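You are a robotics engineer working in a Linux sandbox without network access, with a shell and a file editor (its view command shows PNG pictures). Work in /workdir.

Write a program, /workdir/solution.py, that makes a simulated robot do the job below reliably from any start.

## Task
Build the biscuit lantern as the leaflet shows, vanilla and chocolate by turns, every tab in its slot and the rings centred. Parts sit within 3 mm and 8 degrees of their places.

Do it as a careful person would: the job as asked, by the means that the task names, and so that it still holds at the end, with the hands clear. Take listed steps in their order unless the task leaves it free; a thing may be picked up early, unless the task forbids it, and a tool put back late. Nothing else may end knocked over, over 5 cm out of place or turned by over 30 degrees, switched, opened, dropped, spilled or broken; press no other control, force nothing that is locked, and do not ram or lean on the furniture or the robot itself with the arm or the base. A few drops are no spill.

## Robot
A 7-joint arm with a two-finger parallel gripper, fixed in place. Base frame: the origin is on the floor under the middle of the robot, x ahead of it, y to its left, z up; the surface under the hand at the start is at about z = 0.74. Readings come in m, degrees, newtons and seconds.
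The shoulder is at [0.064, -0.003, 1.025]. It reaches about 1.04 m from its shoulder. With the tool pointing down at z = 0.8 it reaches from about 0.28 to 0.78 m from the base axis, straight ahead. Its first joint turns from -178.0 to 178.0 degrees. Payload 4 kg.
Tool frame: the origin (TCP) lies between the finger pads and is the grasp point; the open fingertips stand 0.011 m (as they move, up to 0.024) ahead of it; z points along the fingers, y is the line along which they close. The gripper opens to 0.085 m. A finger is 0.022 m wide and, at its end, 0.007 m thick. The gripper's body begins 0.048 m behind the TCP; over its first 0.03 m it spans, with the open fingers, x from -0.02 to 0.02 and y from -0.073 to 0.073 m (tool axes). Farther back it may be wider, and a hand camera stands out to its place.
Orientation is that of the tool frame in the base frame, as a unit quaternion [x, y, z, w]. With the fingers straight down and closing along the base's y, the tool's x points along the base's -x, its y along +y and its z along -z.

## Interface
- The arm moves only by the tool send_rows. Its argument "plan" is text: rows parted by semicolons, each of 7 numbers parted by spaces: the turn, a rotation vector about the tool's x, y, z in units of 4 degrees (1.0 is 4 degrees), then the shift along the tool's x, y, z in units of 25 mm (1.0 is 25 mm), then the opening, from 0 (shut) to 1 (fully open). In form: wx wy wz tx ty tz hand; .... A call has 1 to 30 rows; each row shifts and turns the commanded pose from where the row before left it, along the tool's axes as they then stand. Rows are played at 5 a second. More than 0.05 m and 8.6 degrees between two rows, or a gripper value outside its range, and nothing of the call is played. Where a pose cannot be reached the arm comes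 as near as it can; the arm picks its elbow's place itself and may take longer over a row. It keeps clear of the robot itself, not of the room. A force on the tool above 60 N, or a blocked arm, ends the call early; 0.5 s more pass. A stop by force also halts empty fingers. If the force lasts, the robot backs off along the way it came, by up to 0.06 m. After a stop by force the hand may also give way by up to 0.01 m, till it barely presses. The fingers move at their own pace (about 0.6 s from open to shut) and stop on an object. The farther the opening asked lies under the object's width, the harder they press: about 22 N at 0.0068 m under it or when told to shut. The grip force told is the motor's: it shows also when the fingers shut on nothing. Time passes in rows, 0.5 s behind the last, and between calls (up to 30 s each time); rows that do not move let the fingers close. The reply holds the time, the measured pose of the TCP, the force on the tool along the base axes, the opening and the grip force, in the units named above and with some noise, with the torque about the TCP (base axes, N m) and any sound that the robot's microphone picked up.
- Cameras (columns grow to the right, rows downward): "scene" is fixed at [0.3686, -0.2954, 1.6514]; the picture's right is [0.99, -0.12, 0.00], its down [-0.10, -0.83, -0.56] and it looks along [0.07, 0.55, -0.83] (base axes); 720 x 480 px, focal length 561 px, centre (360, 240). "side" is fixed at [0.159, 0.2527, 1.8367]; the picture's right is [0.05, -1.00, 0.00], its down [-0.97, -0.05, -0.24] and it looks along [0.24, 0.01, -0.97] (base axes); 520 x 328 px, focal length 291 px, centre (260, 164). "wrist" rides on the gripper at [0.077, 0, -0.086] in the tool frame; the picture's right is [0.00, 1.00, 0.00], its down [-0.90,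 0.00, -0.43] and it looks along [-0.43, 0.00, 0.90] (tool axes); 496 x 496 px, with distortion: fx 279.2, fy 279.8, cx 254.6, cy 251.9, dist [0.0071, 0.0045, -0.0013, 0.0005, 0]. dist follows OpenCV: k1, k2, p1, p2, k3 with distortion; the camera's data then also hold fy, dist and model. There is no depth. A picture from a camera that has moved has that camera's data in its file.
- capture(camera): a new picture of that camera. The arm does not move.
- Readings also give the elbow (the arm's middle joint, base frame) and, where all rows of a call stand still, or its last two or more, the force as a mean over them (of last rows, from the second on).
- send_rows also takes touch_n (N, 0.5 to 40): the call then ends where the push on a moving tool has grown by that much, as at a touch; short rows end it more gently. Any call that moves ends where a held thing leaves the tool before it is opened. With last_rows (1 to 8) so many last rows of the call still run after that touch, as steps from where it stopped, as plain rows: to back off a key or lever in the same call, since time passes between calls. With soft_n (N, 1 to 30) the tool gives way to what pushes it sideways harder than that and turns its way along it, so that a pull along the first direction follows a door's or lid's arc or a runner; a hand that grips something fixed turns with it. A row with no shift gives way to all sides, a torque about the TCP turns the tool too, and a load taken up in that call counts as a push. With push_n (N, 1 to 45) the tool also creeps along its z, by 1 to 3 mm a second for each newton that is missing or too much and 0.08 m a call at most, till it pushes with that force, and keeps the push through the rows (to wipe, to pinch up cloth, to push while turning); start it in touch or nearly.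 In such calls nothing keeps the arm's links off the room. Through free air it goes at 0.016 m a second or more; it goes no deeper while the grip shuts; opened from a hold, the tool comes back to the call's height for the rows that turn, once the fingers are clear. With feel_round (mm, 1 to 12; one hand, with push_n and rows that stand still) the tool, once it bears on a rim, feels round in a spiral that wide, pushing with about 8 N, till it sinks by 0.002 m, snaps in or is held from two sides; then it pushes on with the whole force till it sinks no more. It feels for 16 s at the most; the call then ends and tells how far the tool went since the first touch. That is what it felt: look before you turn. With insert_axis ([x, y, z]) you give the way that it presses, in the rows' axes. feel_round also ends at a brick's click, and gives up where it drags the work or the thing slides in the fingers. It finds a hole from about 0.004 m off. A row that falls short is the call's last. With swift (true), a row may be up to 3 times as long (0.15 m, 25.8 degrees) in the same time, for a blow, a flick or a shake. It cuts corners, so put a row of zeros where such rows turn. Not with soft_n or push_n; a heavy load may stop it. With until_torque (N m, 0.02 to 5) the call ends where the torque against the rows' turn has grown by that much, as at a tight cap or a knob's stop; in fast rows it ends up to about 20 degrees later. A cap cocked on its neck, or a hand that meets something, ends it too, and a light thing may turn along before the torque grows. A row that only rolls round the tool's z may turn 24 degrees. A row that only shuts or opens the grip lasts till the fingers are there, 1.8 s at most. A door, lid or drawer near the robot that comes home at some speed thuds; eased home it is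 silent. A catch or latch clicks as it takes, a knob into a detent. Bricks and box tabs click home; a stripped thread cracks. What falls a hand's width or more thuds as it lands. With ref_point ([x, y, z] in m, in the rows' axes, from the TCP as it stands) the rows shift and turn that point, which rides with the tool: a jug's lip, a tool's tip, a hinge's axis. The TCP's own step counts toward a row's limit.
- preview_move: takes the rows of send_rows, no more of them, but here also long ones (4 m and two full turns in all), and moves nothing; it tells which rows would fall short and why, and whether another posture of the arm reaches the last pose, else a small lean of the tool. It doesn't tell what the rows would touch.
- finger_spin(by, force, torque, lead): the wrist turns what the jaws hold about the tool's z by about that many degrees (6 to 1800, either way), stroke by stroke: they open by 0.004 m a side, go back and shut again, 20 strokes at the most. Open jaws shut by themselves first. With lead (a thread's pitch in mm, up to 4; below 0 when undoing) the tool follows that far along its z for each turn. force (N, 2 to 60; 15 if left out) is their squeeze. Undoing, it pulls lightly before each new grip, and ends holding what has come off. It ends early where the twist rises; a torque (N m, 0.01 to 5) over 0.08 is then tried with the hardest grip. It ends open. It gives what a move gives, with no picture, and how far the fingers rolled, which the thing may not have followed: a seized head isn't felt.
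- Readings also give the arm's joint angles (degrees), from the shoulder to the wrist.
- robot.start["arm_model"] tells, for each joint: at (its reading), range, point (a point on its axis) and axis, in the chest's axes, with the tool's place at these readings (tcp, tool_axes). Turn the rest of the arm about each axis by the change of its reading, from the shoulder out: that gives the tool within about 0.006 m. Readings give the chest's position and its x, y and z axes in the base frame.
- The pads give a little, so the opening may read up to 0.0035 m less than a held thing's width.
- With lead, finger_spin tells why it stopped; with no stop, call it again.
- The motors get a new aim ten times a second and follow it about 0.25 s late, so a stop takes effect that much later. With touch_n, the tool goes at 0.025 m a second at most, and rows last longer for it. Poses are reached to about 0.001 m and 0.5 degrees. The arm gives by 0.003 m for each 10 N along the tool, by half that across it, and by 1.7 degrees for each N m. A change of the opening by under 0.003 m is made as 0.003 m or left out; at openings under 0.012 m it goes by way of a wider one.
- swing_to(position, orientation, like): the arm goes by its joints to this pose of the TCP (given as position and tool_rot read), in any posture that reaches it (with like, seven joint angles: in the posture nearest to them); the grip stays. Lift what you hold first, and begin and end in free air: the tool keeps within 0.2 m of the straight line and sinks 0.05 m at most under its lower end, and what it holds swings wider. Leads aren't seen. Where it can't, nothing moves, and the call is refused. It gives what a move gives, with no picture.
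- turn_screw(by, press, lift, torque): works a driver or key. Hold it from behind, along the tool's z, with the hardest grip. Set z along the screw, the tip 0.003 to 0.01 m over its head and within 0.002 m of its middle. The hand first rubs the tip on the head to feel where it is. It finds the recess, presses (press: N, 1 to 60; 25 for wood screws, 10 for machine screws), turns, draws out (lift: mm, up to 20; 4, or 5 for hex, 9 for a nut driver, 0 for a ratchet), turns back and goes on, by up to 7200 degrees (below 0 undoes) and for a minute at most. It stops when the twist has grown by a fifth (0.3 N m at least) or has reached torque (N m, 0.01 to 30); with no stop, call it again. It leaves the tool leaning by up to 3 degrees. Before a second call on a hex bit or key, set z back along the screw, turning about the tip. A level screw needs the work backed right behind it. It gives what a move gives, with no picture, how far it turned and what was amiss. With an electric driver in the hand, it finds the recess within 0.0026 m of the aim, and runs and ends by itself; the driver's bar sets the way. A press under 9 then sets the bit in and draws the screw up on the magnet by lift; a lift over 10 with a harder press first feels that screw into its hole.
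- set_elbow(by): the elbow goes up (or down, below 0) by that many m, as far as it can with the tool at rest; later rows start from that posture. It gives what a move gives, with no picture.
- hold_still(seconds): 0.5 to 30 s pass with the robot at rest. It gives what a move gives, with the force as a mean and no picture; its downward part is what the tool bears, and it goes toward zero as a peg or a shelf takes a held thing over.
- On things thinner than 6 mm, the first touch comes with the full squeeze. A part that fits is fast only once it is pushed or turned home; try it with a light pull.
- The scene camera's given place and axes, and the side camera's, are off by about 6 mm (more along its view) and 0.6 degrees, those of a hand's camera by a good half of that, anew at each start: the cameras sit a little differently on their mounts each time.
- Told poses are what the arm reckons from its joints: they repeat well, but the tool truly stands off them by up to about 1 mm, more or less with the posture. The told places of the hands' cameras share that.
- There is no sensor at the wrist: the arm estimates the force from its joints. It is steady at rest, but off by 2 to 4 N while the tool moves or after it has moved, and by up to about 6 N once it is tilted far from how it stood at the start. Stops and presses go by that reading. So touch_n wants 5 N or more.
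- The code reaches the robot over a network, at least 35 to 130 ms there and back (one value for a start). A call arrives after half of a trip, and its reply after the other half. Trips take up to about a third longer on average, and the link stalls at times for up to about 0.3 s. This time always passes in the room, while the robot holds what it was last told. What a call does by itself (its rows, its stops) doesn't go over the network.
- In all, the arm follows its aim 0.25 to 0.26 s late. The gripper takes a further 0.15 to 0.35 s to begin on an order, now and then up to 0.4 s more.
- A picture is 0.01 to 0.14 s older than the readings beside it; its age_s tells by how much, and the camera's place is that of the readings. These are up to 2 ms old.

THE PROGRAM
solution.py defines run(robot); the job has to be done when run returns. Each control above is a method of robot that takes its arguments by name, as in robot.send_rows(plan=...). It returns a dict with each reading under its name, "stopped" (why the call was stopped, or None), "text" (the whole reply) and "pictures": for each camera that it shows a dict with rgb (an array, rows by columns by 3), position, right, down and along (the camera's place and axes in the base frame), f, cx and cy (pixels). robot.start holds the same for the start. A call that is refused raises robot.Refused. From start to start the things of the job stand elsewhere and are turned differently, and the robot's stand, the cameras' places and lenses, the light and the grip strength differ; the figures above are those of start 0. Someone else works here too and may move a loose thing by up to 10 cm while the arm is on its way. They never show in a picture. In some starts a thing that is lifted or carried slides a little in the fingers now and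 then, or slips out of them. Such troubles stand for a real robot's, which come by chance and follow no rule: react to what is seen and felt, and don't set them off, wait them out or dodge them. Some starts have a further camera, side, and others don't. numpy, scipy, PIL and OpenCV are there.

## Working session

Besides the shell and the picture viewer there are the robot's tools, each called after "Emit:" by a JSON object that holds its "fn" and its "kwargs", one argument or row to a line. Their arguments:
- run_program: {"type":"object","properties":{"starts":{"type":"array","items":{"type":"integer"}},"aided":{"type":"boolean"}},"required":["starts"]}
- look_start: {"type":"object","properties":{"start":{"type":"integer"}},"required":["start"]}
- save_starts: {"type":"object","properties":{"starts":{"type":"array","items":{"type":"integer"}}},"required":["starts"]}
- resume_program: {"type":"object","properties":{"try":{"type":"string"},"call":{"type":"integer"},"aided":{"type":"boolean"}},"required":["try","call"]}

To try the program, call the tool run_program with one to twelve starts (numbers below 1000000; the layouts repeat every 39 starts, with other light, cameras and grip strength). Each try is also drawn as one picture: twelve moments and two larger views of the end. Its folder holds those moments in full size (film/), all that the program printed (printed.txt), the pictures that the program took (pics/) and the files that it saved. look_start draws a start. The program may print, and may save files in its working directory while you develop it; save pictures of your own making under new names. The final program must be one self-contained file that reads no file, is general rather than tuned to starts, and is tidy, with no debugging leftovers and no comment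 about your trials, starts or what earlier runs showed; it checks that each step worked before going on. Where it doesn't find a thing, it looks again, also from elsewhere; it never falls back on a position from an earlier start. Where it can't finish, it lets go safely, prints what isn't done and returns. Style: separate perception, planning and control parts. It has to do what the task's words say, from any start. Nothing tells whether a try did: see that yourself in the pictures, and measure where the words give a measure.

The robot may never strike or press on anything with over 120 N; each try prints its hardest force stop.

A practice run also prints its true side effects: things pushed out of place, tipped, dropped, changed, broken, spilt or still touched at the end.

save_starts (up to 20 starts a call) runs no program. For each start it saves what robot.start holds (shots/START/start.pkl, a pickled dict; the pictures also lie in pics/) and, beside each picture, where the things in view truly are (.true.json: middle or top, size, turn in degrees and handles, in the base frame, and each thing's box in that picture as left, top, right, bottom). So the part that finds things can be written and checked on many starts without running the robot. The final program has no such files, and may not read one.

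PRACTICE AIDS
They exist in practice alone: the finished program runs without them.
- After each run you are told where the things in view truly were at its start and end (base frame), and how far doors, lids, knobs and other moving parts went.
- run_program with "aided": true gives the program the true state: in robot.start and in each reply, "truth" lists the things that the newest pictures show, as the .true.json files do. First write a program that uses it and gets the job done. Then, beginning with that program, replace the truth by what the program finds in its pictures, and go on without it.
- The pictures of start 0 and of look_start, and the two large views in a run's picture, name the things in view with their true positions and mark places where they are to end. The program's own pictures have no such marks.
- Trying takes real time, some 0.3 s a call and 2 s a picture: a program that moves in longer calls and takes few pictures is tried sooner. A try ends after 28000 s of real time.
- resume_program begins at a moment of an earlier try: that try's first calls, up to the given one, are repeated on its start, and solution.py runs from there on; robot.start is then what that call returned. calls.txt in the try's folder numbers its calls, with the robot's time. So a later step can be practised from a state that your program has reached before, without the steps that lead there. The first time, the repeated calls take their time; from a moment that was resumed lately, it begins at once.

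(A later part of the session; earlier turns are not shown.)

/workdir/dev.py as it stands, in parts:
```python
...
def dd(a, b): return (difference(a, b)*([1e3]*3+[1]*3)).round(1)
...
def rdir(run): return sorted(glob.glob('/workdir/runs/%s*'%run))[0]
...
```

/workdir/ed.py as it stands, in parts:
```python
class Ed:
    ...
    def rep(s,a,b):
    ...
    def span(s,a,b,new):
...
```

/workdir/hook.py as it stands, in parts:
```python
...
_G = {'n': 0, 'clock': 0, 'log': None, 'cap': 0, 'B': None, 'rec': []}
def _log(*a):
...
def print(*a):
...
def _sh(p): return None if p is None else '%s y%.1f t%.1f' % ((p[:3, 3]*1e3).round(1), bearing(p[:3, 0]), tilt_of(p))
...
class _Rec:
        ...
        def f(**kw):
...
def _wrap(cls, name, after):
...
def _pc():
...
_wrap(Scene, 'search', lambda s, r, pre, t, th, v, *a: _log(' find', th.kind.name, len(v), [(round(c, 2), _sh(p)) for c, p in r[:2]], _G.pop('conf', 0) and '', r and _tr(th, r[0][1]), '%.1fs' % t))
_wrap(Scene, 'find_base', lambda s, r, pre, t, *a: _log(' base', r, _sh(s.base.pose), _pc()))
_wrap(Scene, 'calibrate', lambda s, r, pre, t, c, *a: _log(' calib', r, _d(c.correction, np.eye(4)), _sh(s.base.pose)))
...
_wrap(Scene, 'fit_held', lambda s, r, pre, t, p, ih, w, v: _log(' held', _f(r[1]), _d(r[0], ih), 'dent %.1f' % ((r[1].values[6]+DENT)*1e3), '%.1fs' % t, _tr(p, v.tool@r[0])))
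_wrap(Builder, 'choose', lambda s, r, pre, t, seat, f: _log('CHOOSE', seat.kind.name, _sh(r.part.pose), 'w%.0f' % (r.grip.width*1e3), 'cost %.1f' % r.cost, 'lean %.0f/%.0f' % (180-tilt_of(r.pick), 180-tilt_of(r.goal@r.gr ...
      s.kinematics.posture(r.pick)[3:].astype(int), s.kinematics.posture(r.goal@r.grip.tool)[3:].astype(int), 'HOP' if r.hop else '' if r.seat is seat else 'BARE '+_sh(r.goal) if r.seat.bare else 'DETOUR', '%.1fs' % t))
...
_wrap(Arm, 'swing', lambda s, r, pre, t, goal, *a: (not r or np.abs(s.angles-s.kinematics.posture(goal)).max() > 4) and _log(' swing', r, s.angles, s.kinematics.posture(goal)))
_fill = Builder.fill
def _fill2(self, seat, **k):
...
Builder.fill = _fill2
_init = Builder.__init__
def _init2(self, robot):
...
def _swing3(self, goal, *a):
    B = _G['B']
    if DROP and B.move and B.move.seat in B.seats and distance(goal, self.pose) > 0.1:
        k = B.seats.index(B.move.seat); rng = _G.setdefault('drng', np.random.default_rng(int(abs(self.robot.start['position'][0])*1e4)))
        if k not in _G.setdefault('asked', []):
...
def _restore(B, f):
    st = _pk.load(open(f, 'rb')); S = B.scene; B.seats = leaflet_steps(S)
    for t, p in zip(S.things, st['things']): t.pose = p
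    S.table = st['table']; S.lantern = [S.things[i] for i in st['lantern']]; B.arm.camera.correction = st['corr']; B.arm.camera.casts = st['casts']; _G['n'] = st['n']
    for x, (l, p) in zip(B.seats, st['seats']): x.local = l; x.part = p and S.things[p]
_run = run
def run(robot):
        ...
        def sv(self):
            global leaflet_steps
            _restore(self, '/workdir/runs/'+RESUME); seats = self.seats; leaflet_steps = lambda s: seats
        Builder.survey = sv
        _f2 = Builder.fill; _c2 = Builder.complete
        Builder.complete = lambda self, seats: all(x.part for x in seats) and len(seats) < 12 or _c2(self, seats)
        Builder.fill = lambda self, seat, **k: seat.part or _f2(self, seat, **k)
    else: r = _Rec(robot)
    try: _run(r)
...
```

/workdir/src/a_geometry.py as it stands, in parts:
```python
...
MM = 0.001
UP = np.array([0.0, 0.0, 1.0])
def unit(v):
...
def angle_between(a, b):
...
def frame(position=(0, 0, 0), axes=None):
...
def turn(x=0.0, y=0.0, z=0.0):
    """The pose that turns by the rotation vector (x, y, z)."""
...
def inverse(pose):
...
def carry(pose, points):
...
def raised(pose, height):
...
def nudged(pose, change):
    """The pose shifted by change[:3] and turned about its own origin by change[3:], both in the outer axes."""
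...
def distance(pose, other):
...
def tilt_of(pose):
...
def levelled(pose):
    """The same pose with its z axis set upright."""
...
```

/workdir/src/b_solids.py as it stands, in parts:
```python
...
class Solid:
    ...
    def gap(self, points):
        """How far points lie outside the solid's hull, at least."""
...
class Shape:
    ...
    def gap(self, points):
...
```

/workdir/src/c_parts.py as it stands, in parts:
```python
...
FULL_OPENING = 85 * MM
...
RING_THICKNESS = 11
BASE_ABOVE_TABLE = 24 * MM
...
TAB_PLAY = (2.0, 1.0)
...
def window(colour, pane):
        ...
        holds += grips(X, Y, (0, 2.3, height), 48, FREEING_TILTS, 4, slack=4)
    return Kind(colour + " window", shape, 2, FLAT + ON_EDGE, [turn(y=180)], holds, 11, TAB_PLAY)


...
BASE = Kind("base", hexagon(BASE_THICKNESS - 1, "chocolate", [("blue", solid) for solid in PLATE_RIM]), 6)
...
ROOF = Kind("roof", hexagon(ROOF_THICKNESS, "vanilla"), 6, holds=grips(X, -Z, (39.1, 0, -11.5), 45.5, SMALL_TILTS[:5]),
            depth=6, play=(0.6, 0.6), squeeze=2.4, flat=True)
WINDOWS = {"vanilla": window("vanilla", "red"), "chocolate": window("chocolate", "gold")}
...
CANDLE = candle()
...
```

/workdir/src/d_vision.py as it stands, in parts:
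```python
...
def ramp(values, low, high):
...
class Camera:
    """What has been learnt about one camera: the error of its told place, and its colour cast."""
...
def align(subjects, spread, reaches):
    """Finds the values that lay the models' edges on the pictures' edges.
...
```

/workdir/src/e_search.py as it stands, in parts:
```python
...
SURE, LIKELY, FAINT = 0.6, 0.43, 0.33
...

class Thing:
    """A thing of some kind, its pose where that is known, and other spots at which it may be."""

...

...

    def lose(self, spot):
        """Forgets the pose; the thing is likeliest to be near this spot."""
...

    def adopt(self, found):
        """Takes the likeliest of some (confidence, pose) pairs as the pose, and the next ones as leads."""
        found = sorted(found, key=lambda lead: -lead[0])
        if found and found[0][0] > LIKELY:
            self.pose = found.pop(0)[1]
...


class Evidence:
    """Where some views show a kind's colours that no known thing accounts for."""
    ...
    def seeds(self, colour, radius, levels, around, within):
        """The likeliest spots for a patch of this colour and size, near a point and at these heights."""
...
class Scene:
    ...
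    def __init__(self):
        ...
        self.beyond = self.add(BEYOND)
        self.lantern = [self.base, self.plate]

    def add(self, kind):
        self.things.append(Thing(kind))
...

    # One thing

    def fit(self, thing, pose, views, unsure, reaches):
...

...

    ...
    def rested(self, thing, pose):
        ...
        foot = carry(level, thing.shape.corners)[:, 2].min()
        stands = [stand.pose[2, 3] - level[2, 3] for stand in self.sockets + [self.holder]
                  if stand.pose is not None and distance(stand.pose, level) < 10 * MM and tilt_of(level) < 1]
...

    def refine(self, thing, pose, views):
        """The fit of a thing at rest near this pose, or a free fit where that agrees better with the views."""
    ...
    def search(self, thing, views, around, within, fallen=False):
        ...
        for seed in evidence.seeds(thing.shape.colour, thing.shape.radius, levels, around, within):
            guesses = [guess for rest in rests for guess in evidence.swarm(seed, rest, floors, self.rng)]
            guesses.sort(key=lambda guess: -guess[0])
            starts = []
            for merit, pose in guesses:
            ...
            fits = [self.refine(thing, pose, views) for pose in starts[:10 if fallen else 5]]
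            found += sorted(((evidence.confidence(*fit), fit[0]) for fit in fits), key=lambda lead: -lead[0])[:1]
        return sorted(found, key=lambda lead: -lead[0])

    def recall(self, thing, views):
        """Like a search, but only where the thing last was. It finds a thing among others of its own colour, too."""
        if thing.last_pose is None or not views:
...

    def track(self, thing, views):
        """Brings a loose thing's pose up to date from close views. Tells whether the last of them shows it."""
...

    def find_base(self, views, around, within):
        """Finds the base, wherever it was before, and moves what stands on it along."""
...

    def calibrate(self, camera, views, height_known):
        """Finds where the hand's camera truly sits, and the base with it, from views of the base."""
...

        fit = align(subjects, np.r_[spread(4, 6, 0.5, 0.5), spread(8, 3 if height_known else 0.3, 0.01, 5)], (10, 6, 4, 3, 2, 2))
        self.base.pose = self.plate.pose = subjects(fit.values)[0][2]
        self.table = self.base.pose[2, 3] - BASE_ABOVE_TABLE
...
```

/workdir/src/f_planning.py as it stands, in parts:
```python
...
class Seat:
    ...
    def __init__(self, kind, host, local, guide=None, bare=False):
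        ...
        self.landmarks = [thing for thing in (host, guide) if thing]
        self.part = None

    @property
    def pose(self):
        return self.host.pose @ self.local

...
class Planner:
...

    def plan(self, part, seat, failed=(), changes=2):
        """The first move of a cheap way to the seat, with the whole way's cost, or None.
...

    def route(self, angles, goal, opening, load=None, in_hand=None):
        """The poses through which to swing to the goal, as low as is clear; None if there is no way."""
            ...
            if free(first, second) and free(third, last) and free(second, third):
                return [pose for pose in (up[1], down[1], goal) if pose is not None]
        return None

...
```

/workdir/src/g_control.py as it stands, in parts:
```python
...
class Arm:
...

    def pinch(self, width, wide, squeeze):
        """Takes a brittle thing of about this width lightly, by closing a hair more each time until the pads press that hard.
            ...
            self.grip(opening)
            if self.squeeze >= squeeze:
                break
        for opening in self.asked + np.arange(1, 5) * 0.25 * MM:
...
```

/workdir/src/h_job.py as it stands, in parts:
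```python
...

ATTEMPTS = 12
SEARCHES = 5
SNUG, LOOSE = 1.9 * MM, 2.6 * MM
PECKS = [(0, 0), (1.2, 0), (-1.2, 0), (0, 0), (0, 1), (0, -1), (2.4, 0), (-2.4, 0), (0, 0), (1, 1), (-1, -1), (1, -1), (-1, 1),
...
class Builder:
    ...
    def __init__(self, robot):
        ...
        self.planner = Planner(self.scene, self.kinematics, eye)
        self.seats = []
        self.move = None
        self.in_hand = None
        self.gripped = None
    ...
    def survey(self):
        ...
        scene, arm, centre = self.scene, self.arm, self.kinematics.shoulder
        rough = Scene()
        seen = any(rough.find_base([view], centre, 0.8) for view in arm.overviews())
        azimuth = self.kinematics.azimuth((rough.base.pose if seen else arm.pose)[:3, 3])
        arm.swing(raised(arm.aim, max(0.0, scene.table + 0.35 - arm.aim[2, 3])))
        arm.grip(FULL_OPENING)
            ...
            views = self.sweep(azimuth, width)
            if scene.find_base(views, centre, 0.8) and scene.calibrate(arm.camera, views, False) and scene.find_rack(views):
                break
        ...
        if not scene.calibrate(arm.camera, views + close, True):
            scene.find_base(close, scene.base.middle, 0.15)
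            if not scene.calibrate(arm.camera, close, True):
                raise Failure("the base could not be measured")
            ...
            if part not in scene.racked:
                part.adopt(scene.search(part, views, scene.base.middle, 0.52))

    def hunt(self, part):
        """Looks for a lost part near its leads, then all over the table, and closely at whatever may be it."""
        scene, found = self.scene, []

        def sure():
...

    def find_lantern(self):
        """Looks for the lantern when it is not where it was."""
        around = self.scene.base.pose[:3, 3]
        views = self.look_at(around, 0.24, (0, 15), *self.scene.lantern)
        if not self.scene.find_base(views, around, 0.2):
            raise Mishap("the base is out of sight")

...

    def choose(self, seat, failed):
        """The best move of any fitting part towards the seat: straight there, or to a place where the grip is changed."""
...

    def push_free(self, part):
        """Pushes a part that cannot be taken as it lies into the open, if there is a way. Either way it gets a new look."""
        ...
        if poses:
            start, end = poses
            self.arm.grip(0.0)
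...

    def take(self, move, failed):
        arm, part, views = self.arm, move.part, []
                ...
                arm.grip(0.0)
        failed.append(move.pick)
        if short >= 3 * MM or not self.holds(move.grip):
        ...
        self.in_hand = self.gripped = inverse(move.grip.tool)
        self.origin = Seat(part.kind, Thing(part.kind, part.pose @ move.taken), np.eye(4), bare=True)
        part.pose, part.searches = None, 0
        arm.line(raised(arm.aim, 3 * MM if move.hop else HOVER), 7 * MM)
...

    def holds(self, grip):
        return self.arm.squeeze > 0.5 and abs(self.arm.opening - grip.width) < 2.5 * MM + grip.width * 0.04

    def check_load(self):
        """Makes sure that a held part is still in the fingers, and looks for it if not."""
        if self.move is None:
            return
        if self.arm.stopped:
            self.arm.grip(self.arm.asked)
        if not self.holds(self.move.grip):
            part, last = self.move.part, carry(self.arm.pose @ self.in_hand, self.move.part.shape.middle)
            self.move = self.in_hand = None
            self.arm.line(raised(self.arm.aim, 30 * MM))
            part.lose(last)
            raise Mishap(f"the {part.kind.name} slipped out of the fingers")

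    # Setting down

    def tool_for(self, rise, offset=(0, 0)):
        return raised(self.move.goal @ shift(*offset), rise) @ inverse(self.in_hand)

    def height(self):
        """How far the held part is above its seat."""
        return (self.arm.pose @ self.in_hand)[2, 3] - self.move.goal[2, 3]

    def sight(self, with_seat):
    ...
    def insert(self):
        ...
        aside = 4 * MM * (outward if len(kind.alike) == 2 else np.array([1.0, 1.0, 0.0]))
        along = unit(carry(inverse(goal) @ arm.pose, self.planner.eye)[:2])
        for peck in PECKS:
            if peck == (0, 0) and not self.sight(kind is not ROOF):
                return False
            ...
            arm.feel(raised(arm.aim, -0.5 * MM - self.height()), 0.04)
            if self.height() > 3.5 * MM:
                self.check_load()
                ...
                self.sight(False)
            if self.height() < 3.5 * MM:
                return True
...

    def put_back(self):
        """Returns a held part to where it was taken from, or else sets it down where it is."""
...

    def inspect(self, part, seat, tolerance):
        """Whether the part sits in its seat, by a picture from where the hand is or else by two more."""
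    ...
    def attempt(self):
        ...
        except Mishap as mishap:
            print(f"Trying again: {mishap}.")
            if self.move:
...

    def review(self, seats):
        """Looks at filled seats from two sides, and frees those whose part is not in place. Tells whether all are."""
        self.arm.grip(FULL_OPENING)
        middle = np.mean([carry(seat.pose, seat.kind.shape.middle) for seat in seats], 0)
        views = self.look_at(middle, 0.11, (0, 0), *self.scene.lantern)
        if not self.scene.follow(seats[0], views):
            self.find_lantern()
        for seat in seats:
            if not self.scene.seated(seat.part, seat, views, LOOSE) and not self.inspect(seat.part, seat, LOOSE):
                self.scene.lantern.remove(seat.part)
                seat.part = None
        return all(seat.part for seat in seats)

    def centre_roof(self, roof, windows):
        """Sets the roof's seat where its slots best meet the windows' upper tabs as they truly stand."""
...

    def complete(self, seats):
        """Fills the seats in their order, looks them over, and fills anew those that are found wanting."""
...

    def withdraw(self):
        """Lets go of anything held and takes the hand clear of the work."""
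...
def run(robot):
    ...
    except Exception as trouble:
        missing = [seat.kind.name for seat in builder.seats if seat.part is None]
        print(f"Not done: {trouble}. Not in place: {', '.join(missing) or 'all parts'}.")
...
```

View /workdir/runs/025_start70/film.png

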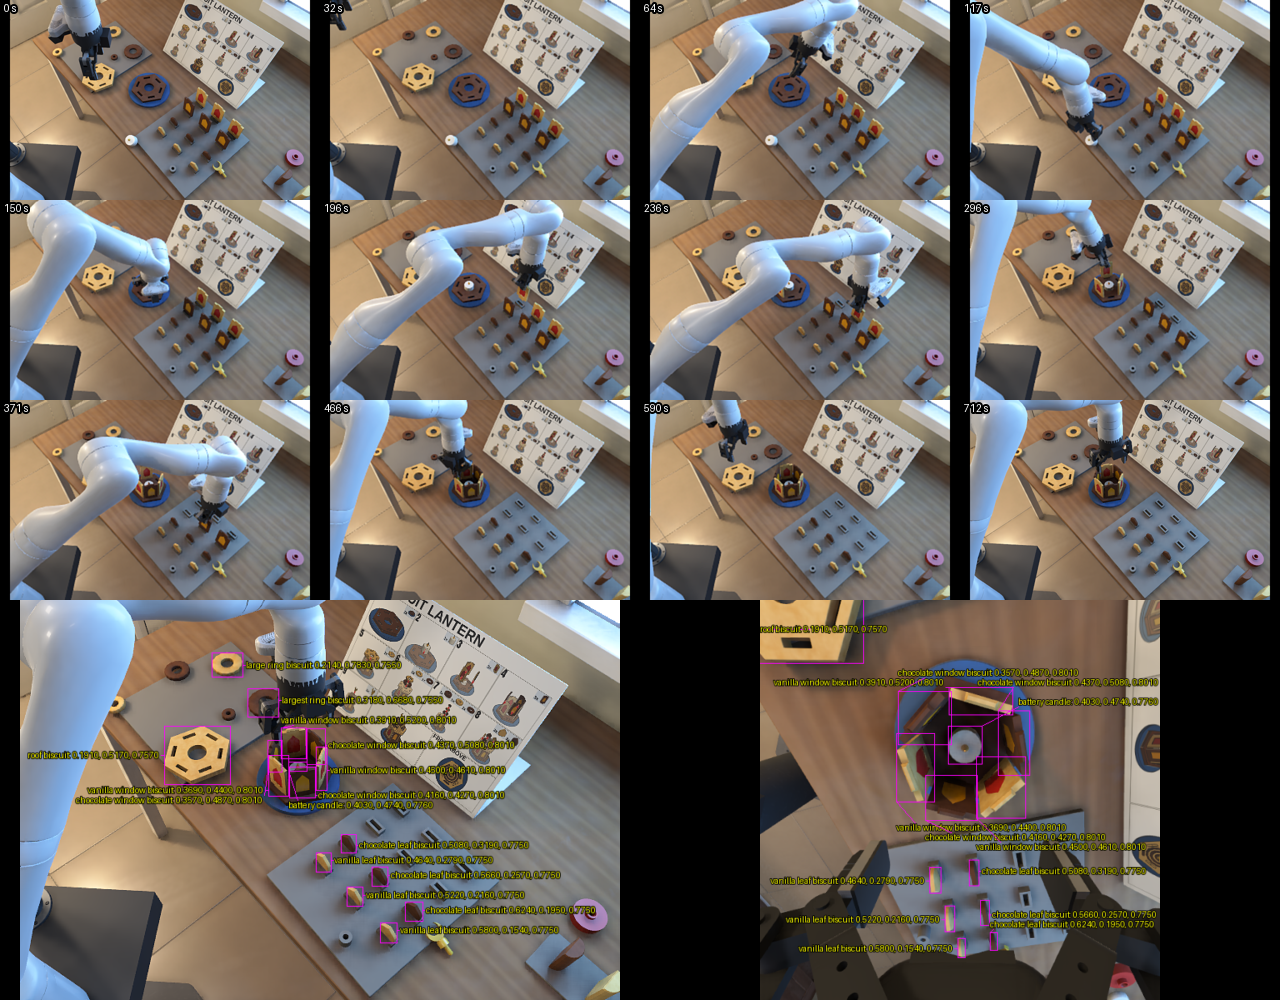

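```bash
cd /workdir && export OMP_NUM_THREADS=1 && cat > /tmp/e.py <<'E'
from dev import *
from dev import _sh
st=pickle.load(open('shots/35/start.pkl','rb'));K=Kinematics(st)
d='runs/025_start74/'
t={int(l.split()[0]):float(l.split()[1]) for l in open(d+'calls.txt') if l[0].isdigit()}
ns=sorted(int(f[-8:-4]) for f in glob.glob(d+'v*.pkl'))
for a,b in zip(ns,ns[1:]):
    if b-a==2 or a==541:
        A,B=[K.posture(pickle.load(open(d+'v%04d.pkl'%n,'rb'))['tool']) for n in (a,b)]
        P=np.array([K.tool(A+s*(B-A))[:3,3] for s in np.linspace(0,1,30)]);u=unit(P[-1]-P[0]);dev=np.linalg.norm(np.cross(P-P[0],u),axis=1).max()
        if np.abs(B-A).max()>60: print(a,'%.1fs'%(t[a+1]-t[a]),(B-A).round(),'dev %.2f'%dev,'%.1f deg/s'%(np.abs(B-A).max()/(t[a+1]-t[a]-.8)))
        if a==541: print((P*1e3).round()[::2])
E
python3 - < /tmp/e.py
```

```text
15 9.6s [  0.   1. -15.   0.   8.   0. 174.] dev 0.00 19.8 deg/s
27 7.5s [  11.  -24.   -0.   57.   40.  -59. -135.] dev 0.03 20.1 deg/s
32 11.2s [ -3.  16.  -0. -27.  13.  25. 207.] dev 0.01 19.9 deg/s
43 9.4s [   9.    2.    0.   -3.    0.    1. -169.] dev 0.00 19.6 deg/s
45 11.9s [  8.  -8.   0.  13.  19. -12. 218.] dev 0.00 19.6 deg/s
302 7.0s [   4.    5.    0.   -9.    0.    4. -124.] dev 0.00 20.0 deg/s
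356 8.1s [ -2.   5.   3.  -9.  -2.   4. 146.] dev 0.00 20.0 deg/s
358 12.0s [  -7.   -7.    0.   13.  -17.  -11. -224.] dev 0.00 20.0 deg/s
363 9.1s [ -5.  -4.   0.   7.   0.  -3. 165.] dev 0.00 19.9 deg/s
512 9.3s [   6.   -3.   -0.    5.    0.   -2. -166.] dev 0.00 19.5 deg/s
514 3.9s [-12.  -6.   0.  10. -14. -13. -62.] dev 0.00 20.1 deg/s
516 17.3s [ 12.  15.  -0.  -6.  14.  -0. 142.] dev 0.00 8.6 deg/s
520 5.6s [-14.   9.   0. -20. -27.  23. -94.] dev 0.01 19.5 deg/s
524 4.2s [  1. -16.   0.  28.  10. -36.  66.] dev 0.01 19.5 deg/s
526 9.1s [   1.   -6.    0.   14.    0.  -14. -164.] dev 0.00 19.8 deg/s
530 4.3s [-13.  -5.  -0.  12. -25. -18. -69.] dev 0.01 19.7 deg/s
535 12.6s [  7.  11. -37. -24.   9.  10. 129.] dev 0.03 11.0 deg/s
537 5.4s [  1.  -1.  28.  -2. -41.  -5. -90.] dev 0.01 19.6 deg/s
539 11.7s [  0.  -6. -28.  18.  51. -14. 217.] dev 0.03 19.9 deg/s
541 12.1s [-116.  -12.   37.  -12.  -38.   26. -219.] dev 0.34 19.3 deg/s
[[ -84.  598.  931.]
 [  19.  606.  935.]
 [ 120.  597.  941.]
 [ 216.  572.  947.]
 [ 305.  532.  954.]
 [ 384.  479.  962.]
 [ 452.  416.  970.]
 [ 508.  344.  979.]
 [ 551.  265.  988.]
 [ 581.  183.  998.]
 [ 597.   98. 1008.]
 [ 600.   14. 1019.]
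 [ 590.  -68. 1030.]
 [ 568. -146. 1041.]
 [ 535. -218. 1053.]]
554 9.5s [  0.   1. -15.   0.   8.   1. 174.] dev 0.00 20.0 deg/s
636 6.0s [ 10.   7.   0.  -9.  20.   9. 103.] dev 0.00 19.9 deg/s
641 9.2s [   6.    4.    0.   -7.    0.    2. -165.] dev 0.00 19.7 deg/s
643 13.5s [  5. -11.  -0.  18.  12. -17. 249.] dev 0.00 19.6 deg/s
648 9.1s [   5.   -5.   -0.    8.   -0.   -3. -165.] dev 0.00 19.9 deg/s
650 4.8s [-11.  -5.  -0.   9. -15. -13. -79.] dev 0.00 19.8 deg/s
652 15.3s [  4.  15.   0. -21.  15.  15. 106.] dev 0.00 7.3 deg/s
656 5.7s [15.  2.  0. -6. 28.  6. 97.] dev 0.01 19.8 deg/s
660 6.9s [ -11.    4.   -0.   -4.  -21.    4. -122.] dev 0.00 20.0 deg/s
666 6.8s [  0.  13.  -0. -21.   6.  28. 119.] dev 0.00 19.8 deg/s
668 6.3s [ -7. -11.   0.  18.  -6. -26. 108.] dev 0.00 19.7 deg/s
672 9.2s [   5.   -5.    0.   10.   -0.   -5. -165.] dev 0.00 19.6 deg/s
674 4.9s [-10.  -5.  -0.   9. -14. -14. -82.] dev 0.00 20.0 deg/s
679 9.1s [ -5.  -5.   0.   8.  -0.  -3. 165.] dev 0.00 19.9 deg/s
690 4.6s [-12. -10.  -0.  20. -20. -25. -74.] dev 0.00 19.5 deg/s
692 8.4s [ 15.  24.   0. -46.  27.  49. 151.] dev 0.01 19.8 deg/s
696 6.3s [  -7.   10.   -0.  -15.  -16.   19. -107.] dev 0.00 19.5 deg/s
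703 8.1s [ -4.   5.  -0.  -8.   0.   3. 144.] dev 0.00 19.8 deg/s
705 11.9s [  -8.   -6.   -0.   12.  -18.  -10. -220.] dev 0.00 19.8 deg/s
709 6.6s [  3.  13.   0. -22.  11.  26. 115.] dev 0.00 19.8 deg/s
711 5.4s [ -9. -10.  -0.  17. -11. -23.  91.] dev 0.00 19.8 deg/s
715 8.6s [  -6.   12.    0.  -21.  -14.   23. -153.] dev 0.00 19.6 deg/s
723 6.8s [  1. -20.  -0.  35.   5. -35. 120.] dev 0.00 20.0 deg/s
725 11.2s [  -7.   -5.    0.   11.  -17.  -10. -205.] dev 0.00 19.7 deg/s
```

```bash
cd /workdir && cp -r src src_bak_025 && export OMP_NUM_THREADS=1 && cat > /tmp/e.py <<'E'
from ed import Ed
with Ed('src/c_parts.py') as e:
    e.rep('''[turn(y=180)], holds, 11, TAB_PLAY)''','''[turn(y=180)], holds, 11, TAB_PLAY, squeeze=2.3)''')
    e.rep('squeeze=2.4, flat=True','squeeze=2.6, flat=True')
with Ed('src/e_search.py') as e:
    e.rep('''        self.lantern = [self.base, self.plate]
''','''        self.lantern = [self.base, self.plate]
        self.seats = []
''')
    e.rep('''    # One thing
''','''    def stand_at(self, kind, pose):
        """The pose of the socket, holder or seat in which a thing stands at this pose, or None."""
        stands = self.sockets + [self.holder] + [seat for seat in self.seats if seat.kind is kind and seat.host in self.lantern]
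        near = [stand for stand in stands if stand.pose is not None and distance(stand.pose, pose) < 10 * MM]
        return near[0] if near and kind.depth and tilt_of(pose) < 10 else None

    def plausibility(self, thing, pose):
        """From 0 to 1: whether the thing can lie at this pose, neither within another nor in the air."""
        skin = thing.shape.skin
        points = carry(pose, skin)
        proud = points[skin[:, 2] >= skin[:, 2].min() + thing.kind.depth]
        within = np.mean(self.gaps(proud, thing, self.rack, self.plate, self.leaflet, self.beyond) < -1.5 * MM)
        lower = points[points[:, 2] < np.median(points[:, 2]) + MM] - 8 * MM * UP
        borne = -20 * MM < lower[:, 2].min() - self.table < 14 * MM or self.gaps(lower, thing, self.beyond).min() < 0
        return float(1 - ramp(within, 0.06, 0.3)) * (1.0 if borne else 0.5)

    # One thing
''')
    e.rep('''The pose of the socket, holder or seat in which a thing stands at this pose, or None.''','''The socket, holder or seat in which a thing stands at this pose, or None.''')
    e.span('''        stands = [stand.pose[2, 3] - level[2, 3] for stand''','''    def refine(''','''        stand = self.stand_at(thing.kind, level)
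        drop = stand.pose[2, 3] - level[2, 3] if stand else min(np.array(self.floors(level[:3, 3], 0)) - foot, key=abs)
        return raised(level, drop) if angle_between(up, UP) < 10 and (stand or -5 * MM < drop < 8 * MM) else None

''')
    e.rep('''            found += sorted(((evidence.confidence(*fit), fit[0]) for fit in fits), key=lambda lead: -lead[0])[:1]
        return sorted(found, key=lambda lead: -lead[0])
''','''            found += best_first((evidence.confidence(pose, fit) * self.plausibility(thing, pose), pose) for pose, fit in fits)[:1]
        return best_first(found)
''')
    e.rep('''        found = sorted(found, key=lambda lead: -lead[0])
        if found and''','''        found = best_first(found)
        if found and''')
    e.rep('''            guesses = [guess for rest in rests for guess in evidence.swarm(seed, rest, floors, self.rng)]
            guesses.sort(key=lambda guess: -guess[0])
''','''            guesses = best_first(guess for rest in rests for guess in evidence.swarm(seed, rest, floors, self.rng))
''')
    e.rep('''class Thing:
''','''def best_first(pairs):
    return sorted(pairs, key=lambda pair: -pair[0])


class Thing:
''')
    e.span('''        """Like a search, but only where''','''    def track(''','''        """Like a search, but only where the thing last was, or a ring lower. It finds a thing among its own colour, too."""
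        if thing.last_pose is None or not views:
            return []
        evidence = Evidence(thing.kind, views, [])
        fits = [self.refine(thing, raised(thing.last_pose, -drop), views) for drop in (0, RING_THICKNESS * MM)]
        return best_first((evidence.confidence(pose, fit) * self.plausibility(thing, pose), pose)
                          for pose, fit in fits if fit.support > 0.65)[:1]

''')
    e.span('''    def find_base(''','''    def calibrate(''','''    def search_base(self, views, around, within):
        """Places where the views may show the base: a list of (confidence, pose), the best first."""
        evidence, found = Evidence(BASE, views, []), []
        height = self.table + BASE_ABOVE_TABLE
        for seed in evidence.seeds("chocolate", BASE.shape.radius, [height], around, within):
            guess = evidence.swarm(seed, np.eye(4), [height + BASE.shape.corners[:, 2].min()], self.rng)[0][1]
            pose, fit = Scene().fit(self.base, guess, views, spread(8, 6, 0.01, 12), (10, 7, 5, 3, 2))
            found.append((evidence.confidence(pose, fit), pose))
        return best_first(found)

    def find_base(self, camera, views, around, within):
        """Finds the base for the first time. The views agree on it only once the camera has been calibrated."""
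        for _, pose in self.search_base(views, around, within)[:3]:
            self.base.pose, camera.correction = pose, np.eye(4)
            if self.calibrate(camera, views, False):
                return True
        self.base.pose = self.plate.pose = None
        camera.correction = np.eye(4)
        return False

    def find_lantern(self, views):
        """Finds the base anew, and moves what stands on it along."""
        found = [pose for confidence, pose in self.search_base(views, self.base.middle, 0.2) if confidence > LIKELY]
        if found:
            self.move_lantern(nearest_alike(BASE, found[0], self.base.pose) @ inverse(self.base.pose))
        return bool(found)

''')
    e.rep('''        fit = align(subjects, np.r_[spread(4, 6, 0.5, 0.5), spread(8, 3 if height_known else 0.3, 0.01, 5)], (10, 6, 4, 3, 2, 2))
''','''        fit = align(subjects, np.r_[spread(5, 7, 0.5, 0.5), spread(8, 3 if height_known else 0.3, 0.01, 5)],
                    (10, 6, 4, 3, 2, 2) if height_known else (20, 14, 10, 6, 4, 3, 2, 2))
''')
with Ed('src/f_planning.py') as e:
    e.rep('''        self.part = None

    @property
    def pose(self):''','''        self.part = None
        self.attempts = 0

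    @property
    def pose(self):''')
    e.rep('''    def plan(self, part, seat''','''    def origin(self, part, pose):
        """The seat to which a part taken at this pose can be returned: the stand that it is in, or else a bare spot."""
        stand = self.scene.stand_at(part.kind, pose)
        if stand is None:
            return Seat(part.kind, Thing(part.kind, pose), np.eye(4), bare=True)
        host, guide = (stand.host, stand.guide) if isinstance(stand, Seat) else (stand, None)
        return Seat(part.kind, host, inverse(host.pose) @ frame(stand.pose[:3, 3], levelled(pose)[:3, :3]), guide)

    def in_the_way(self, seat):
        """The loose parts that lie in or over a seat, the topmost first."""
        points = np.vstack([carry(raised(seat.pose, rise), seat.kind.shape.skin[::3]) for rise in np.arange(0, 0.08, 0.01)])
        parts = [part for part in self.scene.loose() if part.pose is not None]
        return sorted((part for part in parts if part.shape.gap(carry(inverse(part.pose), points)).min() < -1.5 * MM),
                      key=lambda part: -part.middle[2])

    def plan(self, part, seat''')
    e.rep('''                return [pose for pose in (up[1], down[1], goal) if pose is not None]
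''','''                stops = [pose for pose in (up[1], down[1], goal) if pose is not None]
                starts = [angles, *map(self.kinematics.posture, stops)]
                return [piece for start, stop in zip(starts, stops) for piece in self.pieces(start, stop)]
''')
    e.rep('''    def route(self, angles''','''    def pieces(self, start, goal):
        """Poses along the swing from a posture to the goal. The robot keeps to an arc only while that is nearly straight."""
        end = self.kinematics.posture(goal)
        first, halfway = self.kinematics.tool(start), self.kinematics.tool((start + end) / 2)
        bulge = np.linalg.norm(halfway[:3, 3] - (first[:3, 3] + goal[:3, 3]) / 2)
        shares = np.linspace(0, 1, int(np.sqrt(bulge / (45 * MM))) + 2)[1:-1]
        return [self.kinematics.tool(start + share * (end - start)) for share in shares] + [goal]

    def route(self, angles''')
with Ed('src/g_control.py') as e:
    e.rep('''    def pinch(self''','''    def steady_squeeze(self, count=3):
        """The mean of a few readings of the grip force, which is noisy."""
        readings = [self.squeeze]
        for _ in range(count - 1):
            self._read(self.robot.hold_still(seconds=0.5))
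            readings.append(self.squeeze)
        return float(np.mean(readings))

    def pinch(self''')
    e.rep('''            if self.squeeze >= squeeze:
''','''            if self.squeeze > squeeze + 1.2 or (self.squeeze > squeeze - 0.6 and self.steady_squeeze() > squeeze):
''')
with Ed('src/h_job.py') as e:
    e.rep('''ATTEMPTS = 12
''','''ATTEMPTS = 12
MISHAPS = 40
''')
    e.rep('''        self.seats = []
        self.move = None
''','''        self.failed = []
        self.mishaps = 0
        self.upset = False
        self.move = None
''')
    e.span('''        rough = Scene()
''','''        arm.swing(raised(''','''        seen = [pose for view in arm.overviews() for confidence, pose in scene.search_base([view], centre, 0.8) if confidence > LIKELY]
        azimuth = self.kinematics.azimuth((seen[0] if seen else arm.pose)[:3, 3])
''')
    e.rep('''scene.find_base(views, centre, 0.8) and scene.calibrate(arm.camera, views, False) and scene.find_rack(views)''','''scene.find_base(arm.camera, views, centre, 0.8) and scene.find_rack(views)''')
    e.rep('''            scene.find_base(close, scene.base.middle, 0.15)
''','''            scene.find_lantern(close)
''')
    e.rep('''                part.adopt(scene.search(part, views, scene.base.middle, 0.52))
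''','''                part.adopt(scene.search(part, views, scene.base.middle, 0.52))
        for part in scene.loose():
            if part.pose is not None and tilt_of(part.pose) > 45:
                part.lose(part.middle)
        self.hunt_lost()
''')
    e.rep('''    def find_lantern(self):
        """Looks for the lantern when it is not where it was."""
        around = self.scene.base.pose[:3, 3]
        views = self.look_at(around, 0.24, (0, 15), *self.scene.lantern)
        if not self.scene.find_base(views, around, 0.2):
''','''    def hunt_lost(self):
        """Looks once for each newly lost part, since it may lie in the hand's way."""
        for part in self.scene.loose():
            if part.pose is None and not part.searches:
                with self.attempt():
                    self.hunt(part)

    def find_lantern(self):
        """Looks for the lantern when it is not where it was."""
        if not self.scene.find_lantern(self.look_at(self.scene.base.pose[:3, 3], 0.24, (0, 15), *self.scene.lantern)):
''')
    e.span('''    def choose(self''','''    def push_free(''','''    def choose(self, seat):
        """The best next move for a seat: a fitting part goes there or to where the grip is changed, or another one makes way."""
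        parts = self.scene.loose(seat.kind)
        for part in parts:
            if part.pose is None:
                self.hunt(part)
        in_the_way = self.planner.in_the_way(seat)
        parts = [part for part in in_the_way if part in parts][:1] or parts
        for changes in (0, 2):
            moves = [move for part in parts if (move := self.planner.plan(part, seat, self.failed, changes))]
            if any(move.cost < DEAR for move in moves):
                break
        move = min(moves, key=lambda move: move.cost, default=None)
        others = [part for part in in_the_way if part not in parts]
        if others and not (move and move.hop):
            parts, move = others[:1], self.planner.aside(others[0])
        if move is None:
            self.make_room(parts[0])
            raise Mishap(f"there was no room to take the {parts[0].kind.name}")
        return move

''')
    e.span('''    def push_free(''','''            start, end = poses''','''    def make_room(self, part):
        """Pushes a part that cannot be taken as it lies into the open, if there is a way. Either way it gets a new look."""
        poses = None if part.kind is CANDLE else self.planner.push(part)
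        if poses:
''')
    e.rep('def take(self, move, failed):','def take(self, move):')
    e.rep('        failed.append(move.pick)','        self.failed.append(move.pick)')
    e.rep('''Seat(part.kind, Thing(part.kind, part.pose @ move.taken), np.eye(4), bare=True)
''','''self.planner.origin(part, part.pose @ move.taken)
''')
    e.span('''    def holds(self''','''    # Setting down''','''    def holds(self, grip):
        arm = self.arm
        return abs(arm.opening - grip.width) < 2.5 * MM + grip.width * 0.04 and (arm.squeeze > 1 or arm.steady_squeeze(4) > 0.6)

    def check_load(self):
        """Makes sure that a held part is still in the fingers: by their squeeze or, where that is faint, by sight."""
        move, arm = self.move, self.arm
        if move is None:
            return
        if arm.stopped:
            arm.grip(arm.asked)
        if self.holds(move.grip):
            return
        if move.part.kind.brittle and self.scene.fit_held(move.part, self.gripped, move.grip.width, arm.look())[1].support > 0.55:
            return
        last = arm.pose @ self.in_hand
        self.move = self.in_hand = None
        arm.line(raised(arm.aim, 30 * MM))
        move.part.pose, farther = sorted((move.goal, self.origin.pose), key=lambda pose: distance(pose, last))
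        move.part.leads = [farther[:3, 3]]
        move.part.lose(carry(last, move.part.shape.middle))
        self.upset = True
        raise Mishap(f"the {move.part.kind.name} slipped out of the fingers")

''')
    e.rep('''        along = unit(carry(inverse(goal) @ arm.pose, self.planner.eye)[:2])
''','''        along = unit(carry(inverse(goal) @ arm.pose, self.planner.eye)[:2])
        within = max(3.5 * MM, kind.depth / 2)
''')
    e.rep('if self.height() > 3.5 * MM:','if self.height() > within:')
    e.rep('if self.height() < 3.5 * MM:','if self.height() < within:')
    e.span('''    def put_back(self''','''    def inspect(''','''    def deliver(self):
        """Takes the held part to the seat of its move, and lets go of it there."""
        move = self.move
        if move.seat.bare:
            self.set_aside()
            return
        if not move.hop:
            self.approach()
        if not self.insert():
            raise Mishap(f"the {move.part.kind.name} does not go into its seat")
        if move.seat.guide:
            self.centre()
        self.let_go()
        move.part.pose[2, 3] = move.seat.pose[2, 3]

    def put_back(self):
        """Returns a held part to where it was taken from, or else sets it down where it is."""
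        move = self.move
        move.seat, move.set_down = self.origin, np.eye(4)
        self.upset = True
        with contextlib.suppress(Mishap):
            if not move.hop:
                self.deliver()
        if self.move:
            self.lay_down()

''')
    e.span('''            print(f"Trying again''','''    def review(''','''            self.mishaps += 1
            if self.mishaps > MISHAPS:
                raise Failure(str(mishap)) from None
            print(f"Trying again: {mishap}.")
            if self.move:
                self.put_back()

    def advance(self, seat):
        """Makes one move towards filling the seat, and notes it as filled once a part is seen to be in it."""
        seat.attempts += 1
        if seat.attempts > ATTEMPTS:
            raise Failure(f"the {seat.kind.name} could not be put in its place")
        move = self.choose(seat)
        self.take(move)
        self.deliver()
        self.failed.clear()
        if move.seat is seat:
            self.upset = not self.inspect(move.part, seat, SNUG if seat.attempts < 3 else LOOSE)
            if not self.upset:
                seat.part = move.part
                self.scene.lantern.append(move.part)

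''')
    e.span('''    def review(''','''    def centre_roof(''','''    def review(self, seats):
        """Looks at filled seats from two sides, and frees those whose part is not in place."""
        self.arm.grip(FULL_OPENING)
        middle = np.mean([carry(seat.pose, seat.kind.shape.middle) for seat in seats], 0)
        views = self.look_at(middle, 0.11, (0, 0), *self.scene.lantern)
        if not self.scene.follow(seats[0], views):
            self.find_lantern()
        for seat in seats:
            if not self.scene.seated(seat.part, seat, views, LOOSE) and not self.inspect(seat.part, seat, LOOSE):
                self.scene.lantern.remove(seat.part)
                seat.part = None

''')
    e.span('''    def complete(''','''    def withdraw(''','''    def uncover_walls(self, seat):
        """Takes the roof off if it lies on the walls without being in its seat."""
        (roof,) = self.scene.loose(ROOF)
        if roof.pose is None:
            self.hunt(roof)
        if distance(roof.pose, seat.pose) < 0.11 and (move := self.planner.aside(roof)):
            self.take(move)
            self.set_aside()
            self.hunt(roof)

    def look_over(self):
        """Checks the parts of the lantern that are in the open, and looks for any that are lost."""
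        seats = self.scene.seats
        walls, roof, crown = seats[:WALLS_DONE], seats[WALLS_DONE], seats[WALLS_DONE + 1:]
        if roof.part is None:
            self.uncover_walls(roof)
        filled = [seat for seat in (crown if roof.part else walls) if seat.part]
        if filled:
            self.review(filled)
        if roof.part is None and all(seat.part for seat in walls):
            self.centre_roof(roof, walls[1:])
        self.upset = False
        self.hunt_lost()

    def complete(self, seats):
        """Fills the seats in their order. The work is looked over at the end, and whenever a part fell or did not go in."""
        checked = False
        while (seat := next((seat for seat in seats if seat.part is None), None)) or not checked:
            with self.attempt():
                if seat and not self.upset:
                    checked = False
                    self.advance(seat)
                else:
                    self.look_over()
                    checked = True

    def build(self):
        self.survey()
        self.scene.seats = leaflet_steps(self.scene)
        for stage in (WALLS_DONE, RINGS_DONE, None):
            self.complete(self.scene.seats[:stage])

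''')
    e.rep('''for seat in builder.seats if''','''for seat in builder.scene.seats if''')
    e.rep('''SNUG, LOOSE =''','''WALLS_DONE, RINGS_DONE = 7, 13
SNUG, LOOSE =''')
with Ed('hook.py') as e:
    e.rep('''_wrap(Scene, 'find_base', lambda s, r, pre, t, *a: _log(' base', r, _sh(s.base.pose), _pc()))''','''_wrap(Scene, 'search_base', lambda s, r, pre, t, *a: _log(' base', [(round(c, 2), _sh(p)) for c, p in r[:2]], _pc() and ''))''')
    e.rep("lambda s, r, pre, t, seat, f: _log('CHOOSE', seat.kind.name,","lambda s, r, pre, t, seat: _log('CHOOSE', r.part.kind.name,")
    e.span("_fill = Builder.fill","_init = Builder","""_adv = Builder.advance
def _adv2(self, seat):
    S = self.scene
    if not seat.attempts:
        _pk.dump(dict(things=[t.pose for t in S.things], table=S.table, lantern=[S.things.index(t) for t in S.lantern], corr=self.arm.camera.correction, casts=self.arm.camera.casts, n=_G['n'],
                  seats=[(x.local, x.part and S.things.index(x.part)) for x in S.seats], angles=self.arm.angles), open('state%04d.pkl' % _G['n'], 'wb'))
    _log('==== STEP' if not seat.attempts else '== again', S.seats.index(seat), seat.kind.name); _adv(self, seat)
Builder.advance = _adv2
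_lo = Builder.look_over
def _lo2(self): _log('== look over'); _lo(self)
Builder.look_over = _lo2
_wrap(Arm, 'steady_squeeze', lambda s, r, pre, t, *a: _G['g'].__setitem__(-1, _G['g'][-1]+'/m%.1f' % r) if not a else _log('   steady %.2f' % r, '%.1f>%.1f' % (s.asked*1e3, s.opening*1e3)))
""")
    e.rep("B.move.seat in B.seats and","B.move.seat in B.scene.seats and")
    e.rep("k = B.seats.index(","k = B.scene.seats.index(")
    e.rep("B.seats = leaflet_steps(S)","S.seats = leaflet_steps(S)")
    e.rep("zip(B.seats, st['seats']): x.local","zip(S.seats, st['seats']): x.local")
    e.rep("seats = self.seats; leaflet_steps","seats = self.scene.seats; leaflet_steps")
    e.span("        _f2 = Builder.fill","    else: r = _Rec","""        _c2 = Builder.complete
        Builder.complete = lambda self, seats: all(x.part for x in seats) and len(seats) < 20 or _c2(self, seats)
""")
E
python3 - < /tmp/e.py && ./mk.sh && cat > /tmp/e.py <<'E'
from dev import *
from dev import _sh
import time
c=np.array([0.064,0,1.0]);rng=np.random.default_rng(0)
for run in ['025_start69','025_start70','025_start64','025_start65','025_start76']:
    ns=sorted(int(f[-8:-4]) for f in glob.glob(rdir(run)+'/v*.pkl'))[:10]
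    for k in range(4):
        cam=Camera();V=[recall(run,n,cam)[0] for n in ns]
        err=np.r_[rng.normal(0,6*MM,3),rng.normal(0,.4,3)]*(k>0)
        for v in V: v.told=v.told@nudged(np.eye(4),err)
        S=Scene();t=time.time();ok=S.find_base(cam,V,c,.8)
        print(run,(err[:3]*1e3).round(),ok,dd(cam.correction,np.eye(4)),_sh(S.base.pose),ok and S.find_rack(V),'%.1f'%(time.time()-t))
E
python3 - < /tmp/e.py
```

```text
025_start69 [ 0. -0.  0.] True [-7.3  0.8 -3.2 -0.  -0.3  0.5] [469.3 100.4 764. ] y120.0 t0.0 True 3.1
025_start69 [ 8.  6. -4.] True [-15.   -4.9   1.    0.5  -0.    0.5] [469.3 100.4 764. ] y-0.0 t0.0 True 3.2
025_start69 [-14.  -1.  -7.] True [ 6.6  2.   4.2  0.3 -0.   0.6] [469.3 100.4 764. ] y180.0 t0.0 True 2.9
025_start69 [ 2.  6. -1.] True [-9.7 -5.4 -2.4 -0.5  0.   0.4] [469.3 100.4 764. ] y120.0 t0.0 True 3.0
025_start70 [ 0.  0. -0.] True [ 1.8  0.7 -5.9  0.2 -0.3 -0.2] [402.4 473.7 764. ] y165.0 t0.0 True 2.9
025_start70 [-6. -1. -1.] True [ 7.8  1.9 -5.   0.  -0.3 -0.3] [402.4 473.8 764. ] y165.1 t0.0 True 3.0
025_start70 [-4. -1.  5.] True [  5.6   1.3 -10.7  -0.4   0.3  -0.8] [402.4 473.7 764. ] y-14.9 t0.0 True 3.0
025_start70 [8. 5. 2.] True [-6.3 -3.8 -7.6  0.4 -0.8 -1. ] [402.4 473.7 764. ] y165.1 t0.0 True 3.1
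025_start64 [0. 0. 0.] True [ 1.5  2.   3.2 -0.1 -0.1 -0.2] [468.6  49.6 764. ] y180.0 t0.0 True 2.9
025_start64 [-8.  2.  3.] True [ 9.2 -0.3  0.6 -0.4  0.4  0.1] [468.6  49.6 764. ] y-0.0 t0.0 True 2.9
025_start64 [-3. -7. 10.] True [ 4.   8.9 -7.1  0.1 -0.2 -0.1] [468.6  49.6 764. ] y180.0 t0.0 True 2.7
025_start64 [10.  8.  4.] True [-7.9 -6.  -0.6  0.8 -0.1 -0.5] [468.6  49.6 764. ] y120.0 t0.0 True 2.8
025_start65 [ 0. -0.  0.] True [-1.7  0.1 -4.7  0.   0.1 -0.3] [332.8 402.4 764. ] y-15.0 t0.0 True 2.8
025_start65 [ 0. 12.  1.] True [ -1.9 -11.8  -5.9   0.3   0.2   0.2] [332.8 402.4 764. ] y-75.0 t0.0 True 2.8
025_start65 [-8.  4.  3.] True [ 5.8 -3.7 -8.2 -0.5  0.4 -0.9] [332.8 402.4 764. ] y45.0 t0.0 True 2.8
025_start65 [-2.  9. -3.] True [-0.1 -9.2 -2.2  0.3 -0.  -0.7] [332.8 402.4 764. ] y-15.0 t0.0 True 3.0
025_start76 [ 0. -0. -0.] True [ 1.4 -1.7 -7.5  0.3 -0.1 -0.2] [568.7  50.3 764. ] y-120.0 t0.0 True 2.8
025_start76 [-1. -6.  5.] True [  2.4   4.8 -12.6   0.8   0.2  -0.4] [568.7  50.3 764. ] y-180.0 t0.0 True 2.7
025_start76 [-14.   2.  -3.] True [14.8 -4.  -4.   0.3 -0.1 -0.2] [568.7  50.3 764. ] y0.0 t0.0 True 2.8
025_start76 [ 4. -5.  9.] True [ -2.6   2.8 -16.    0.   -0.5  -0.6] [568.7  50.3 764. ] y0.0 t0.0 True 2.6
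```

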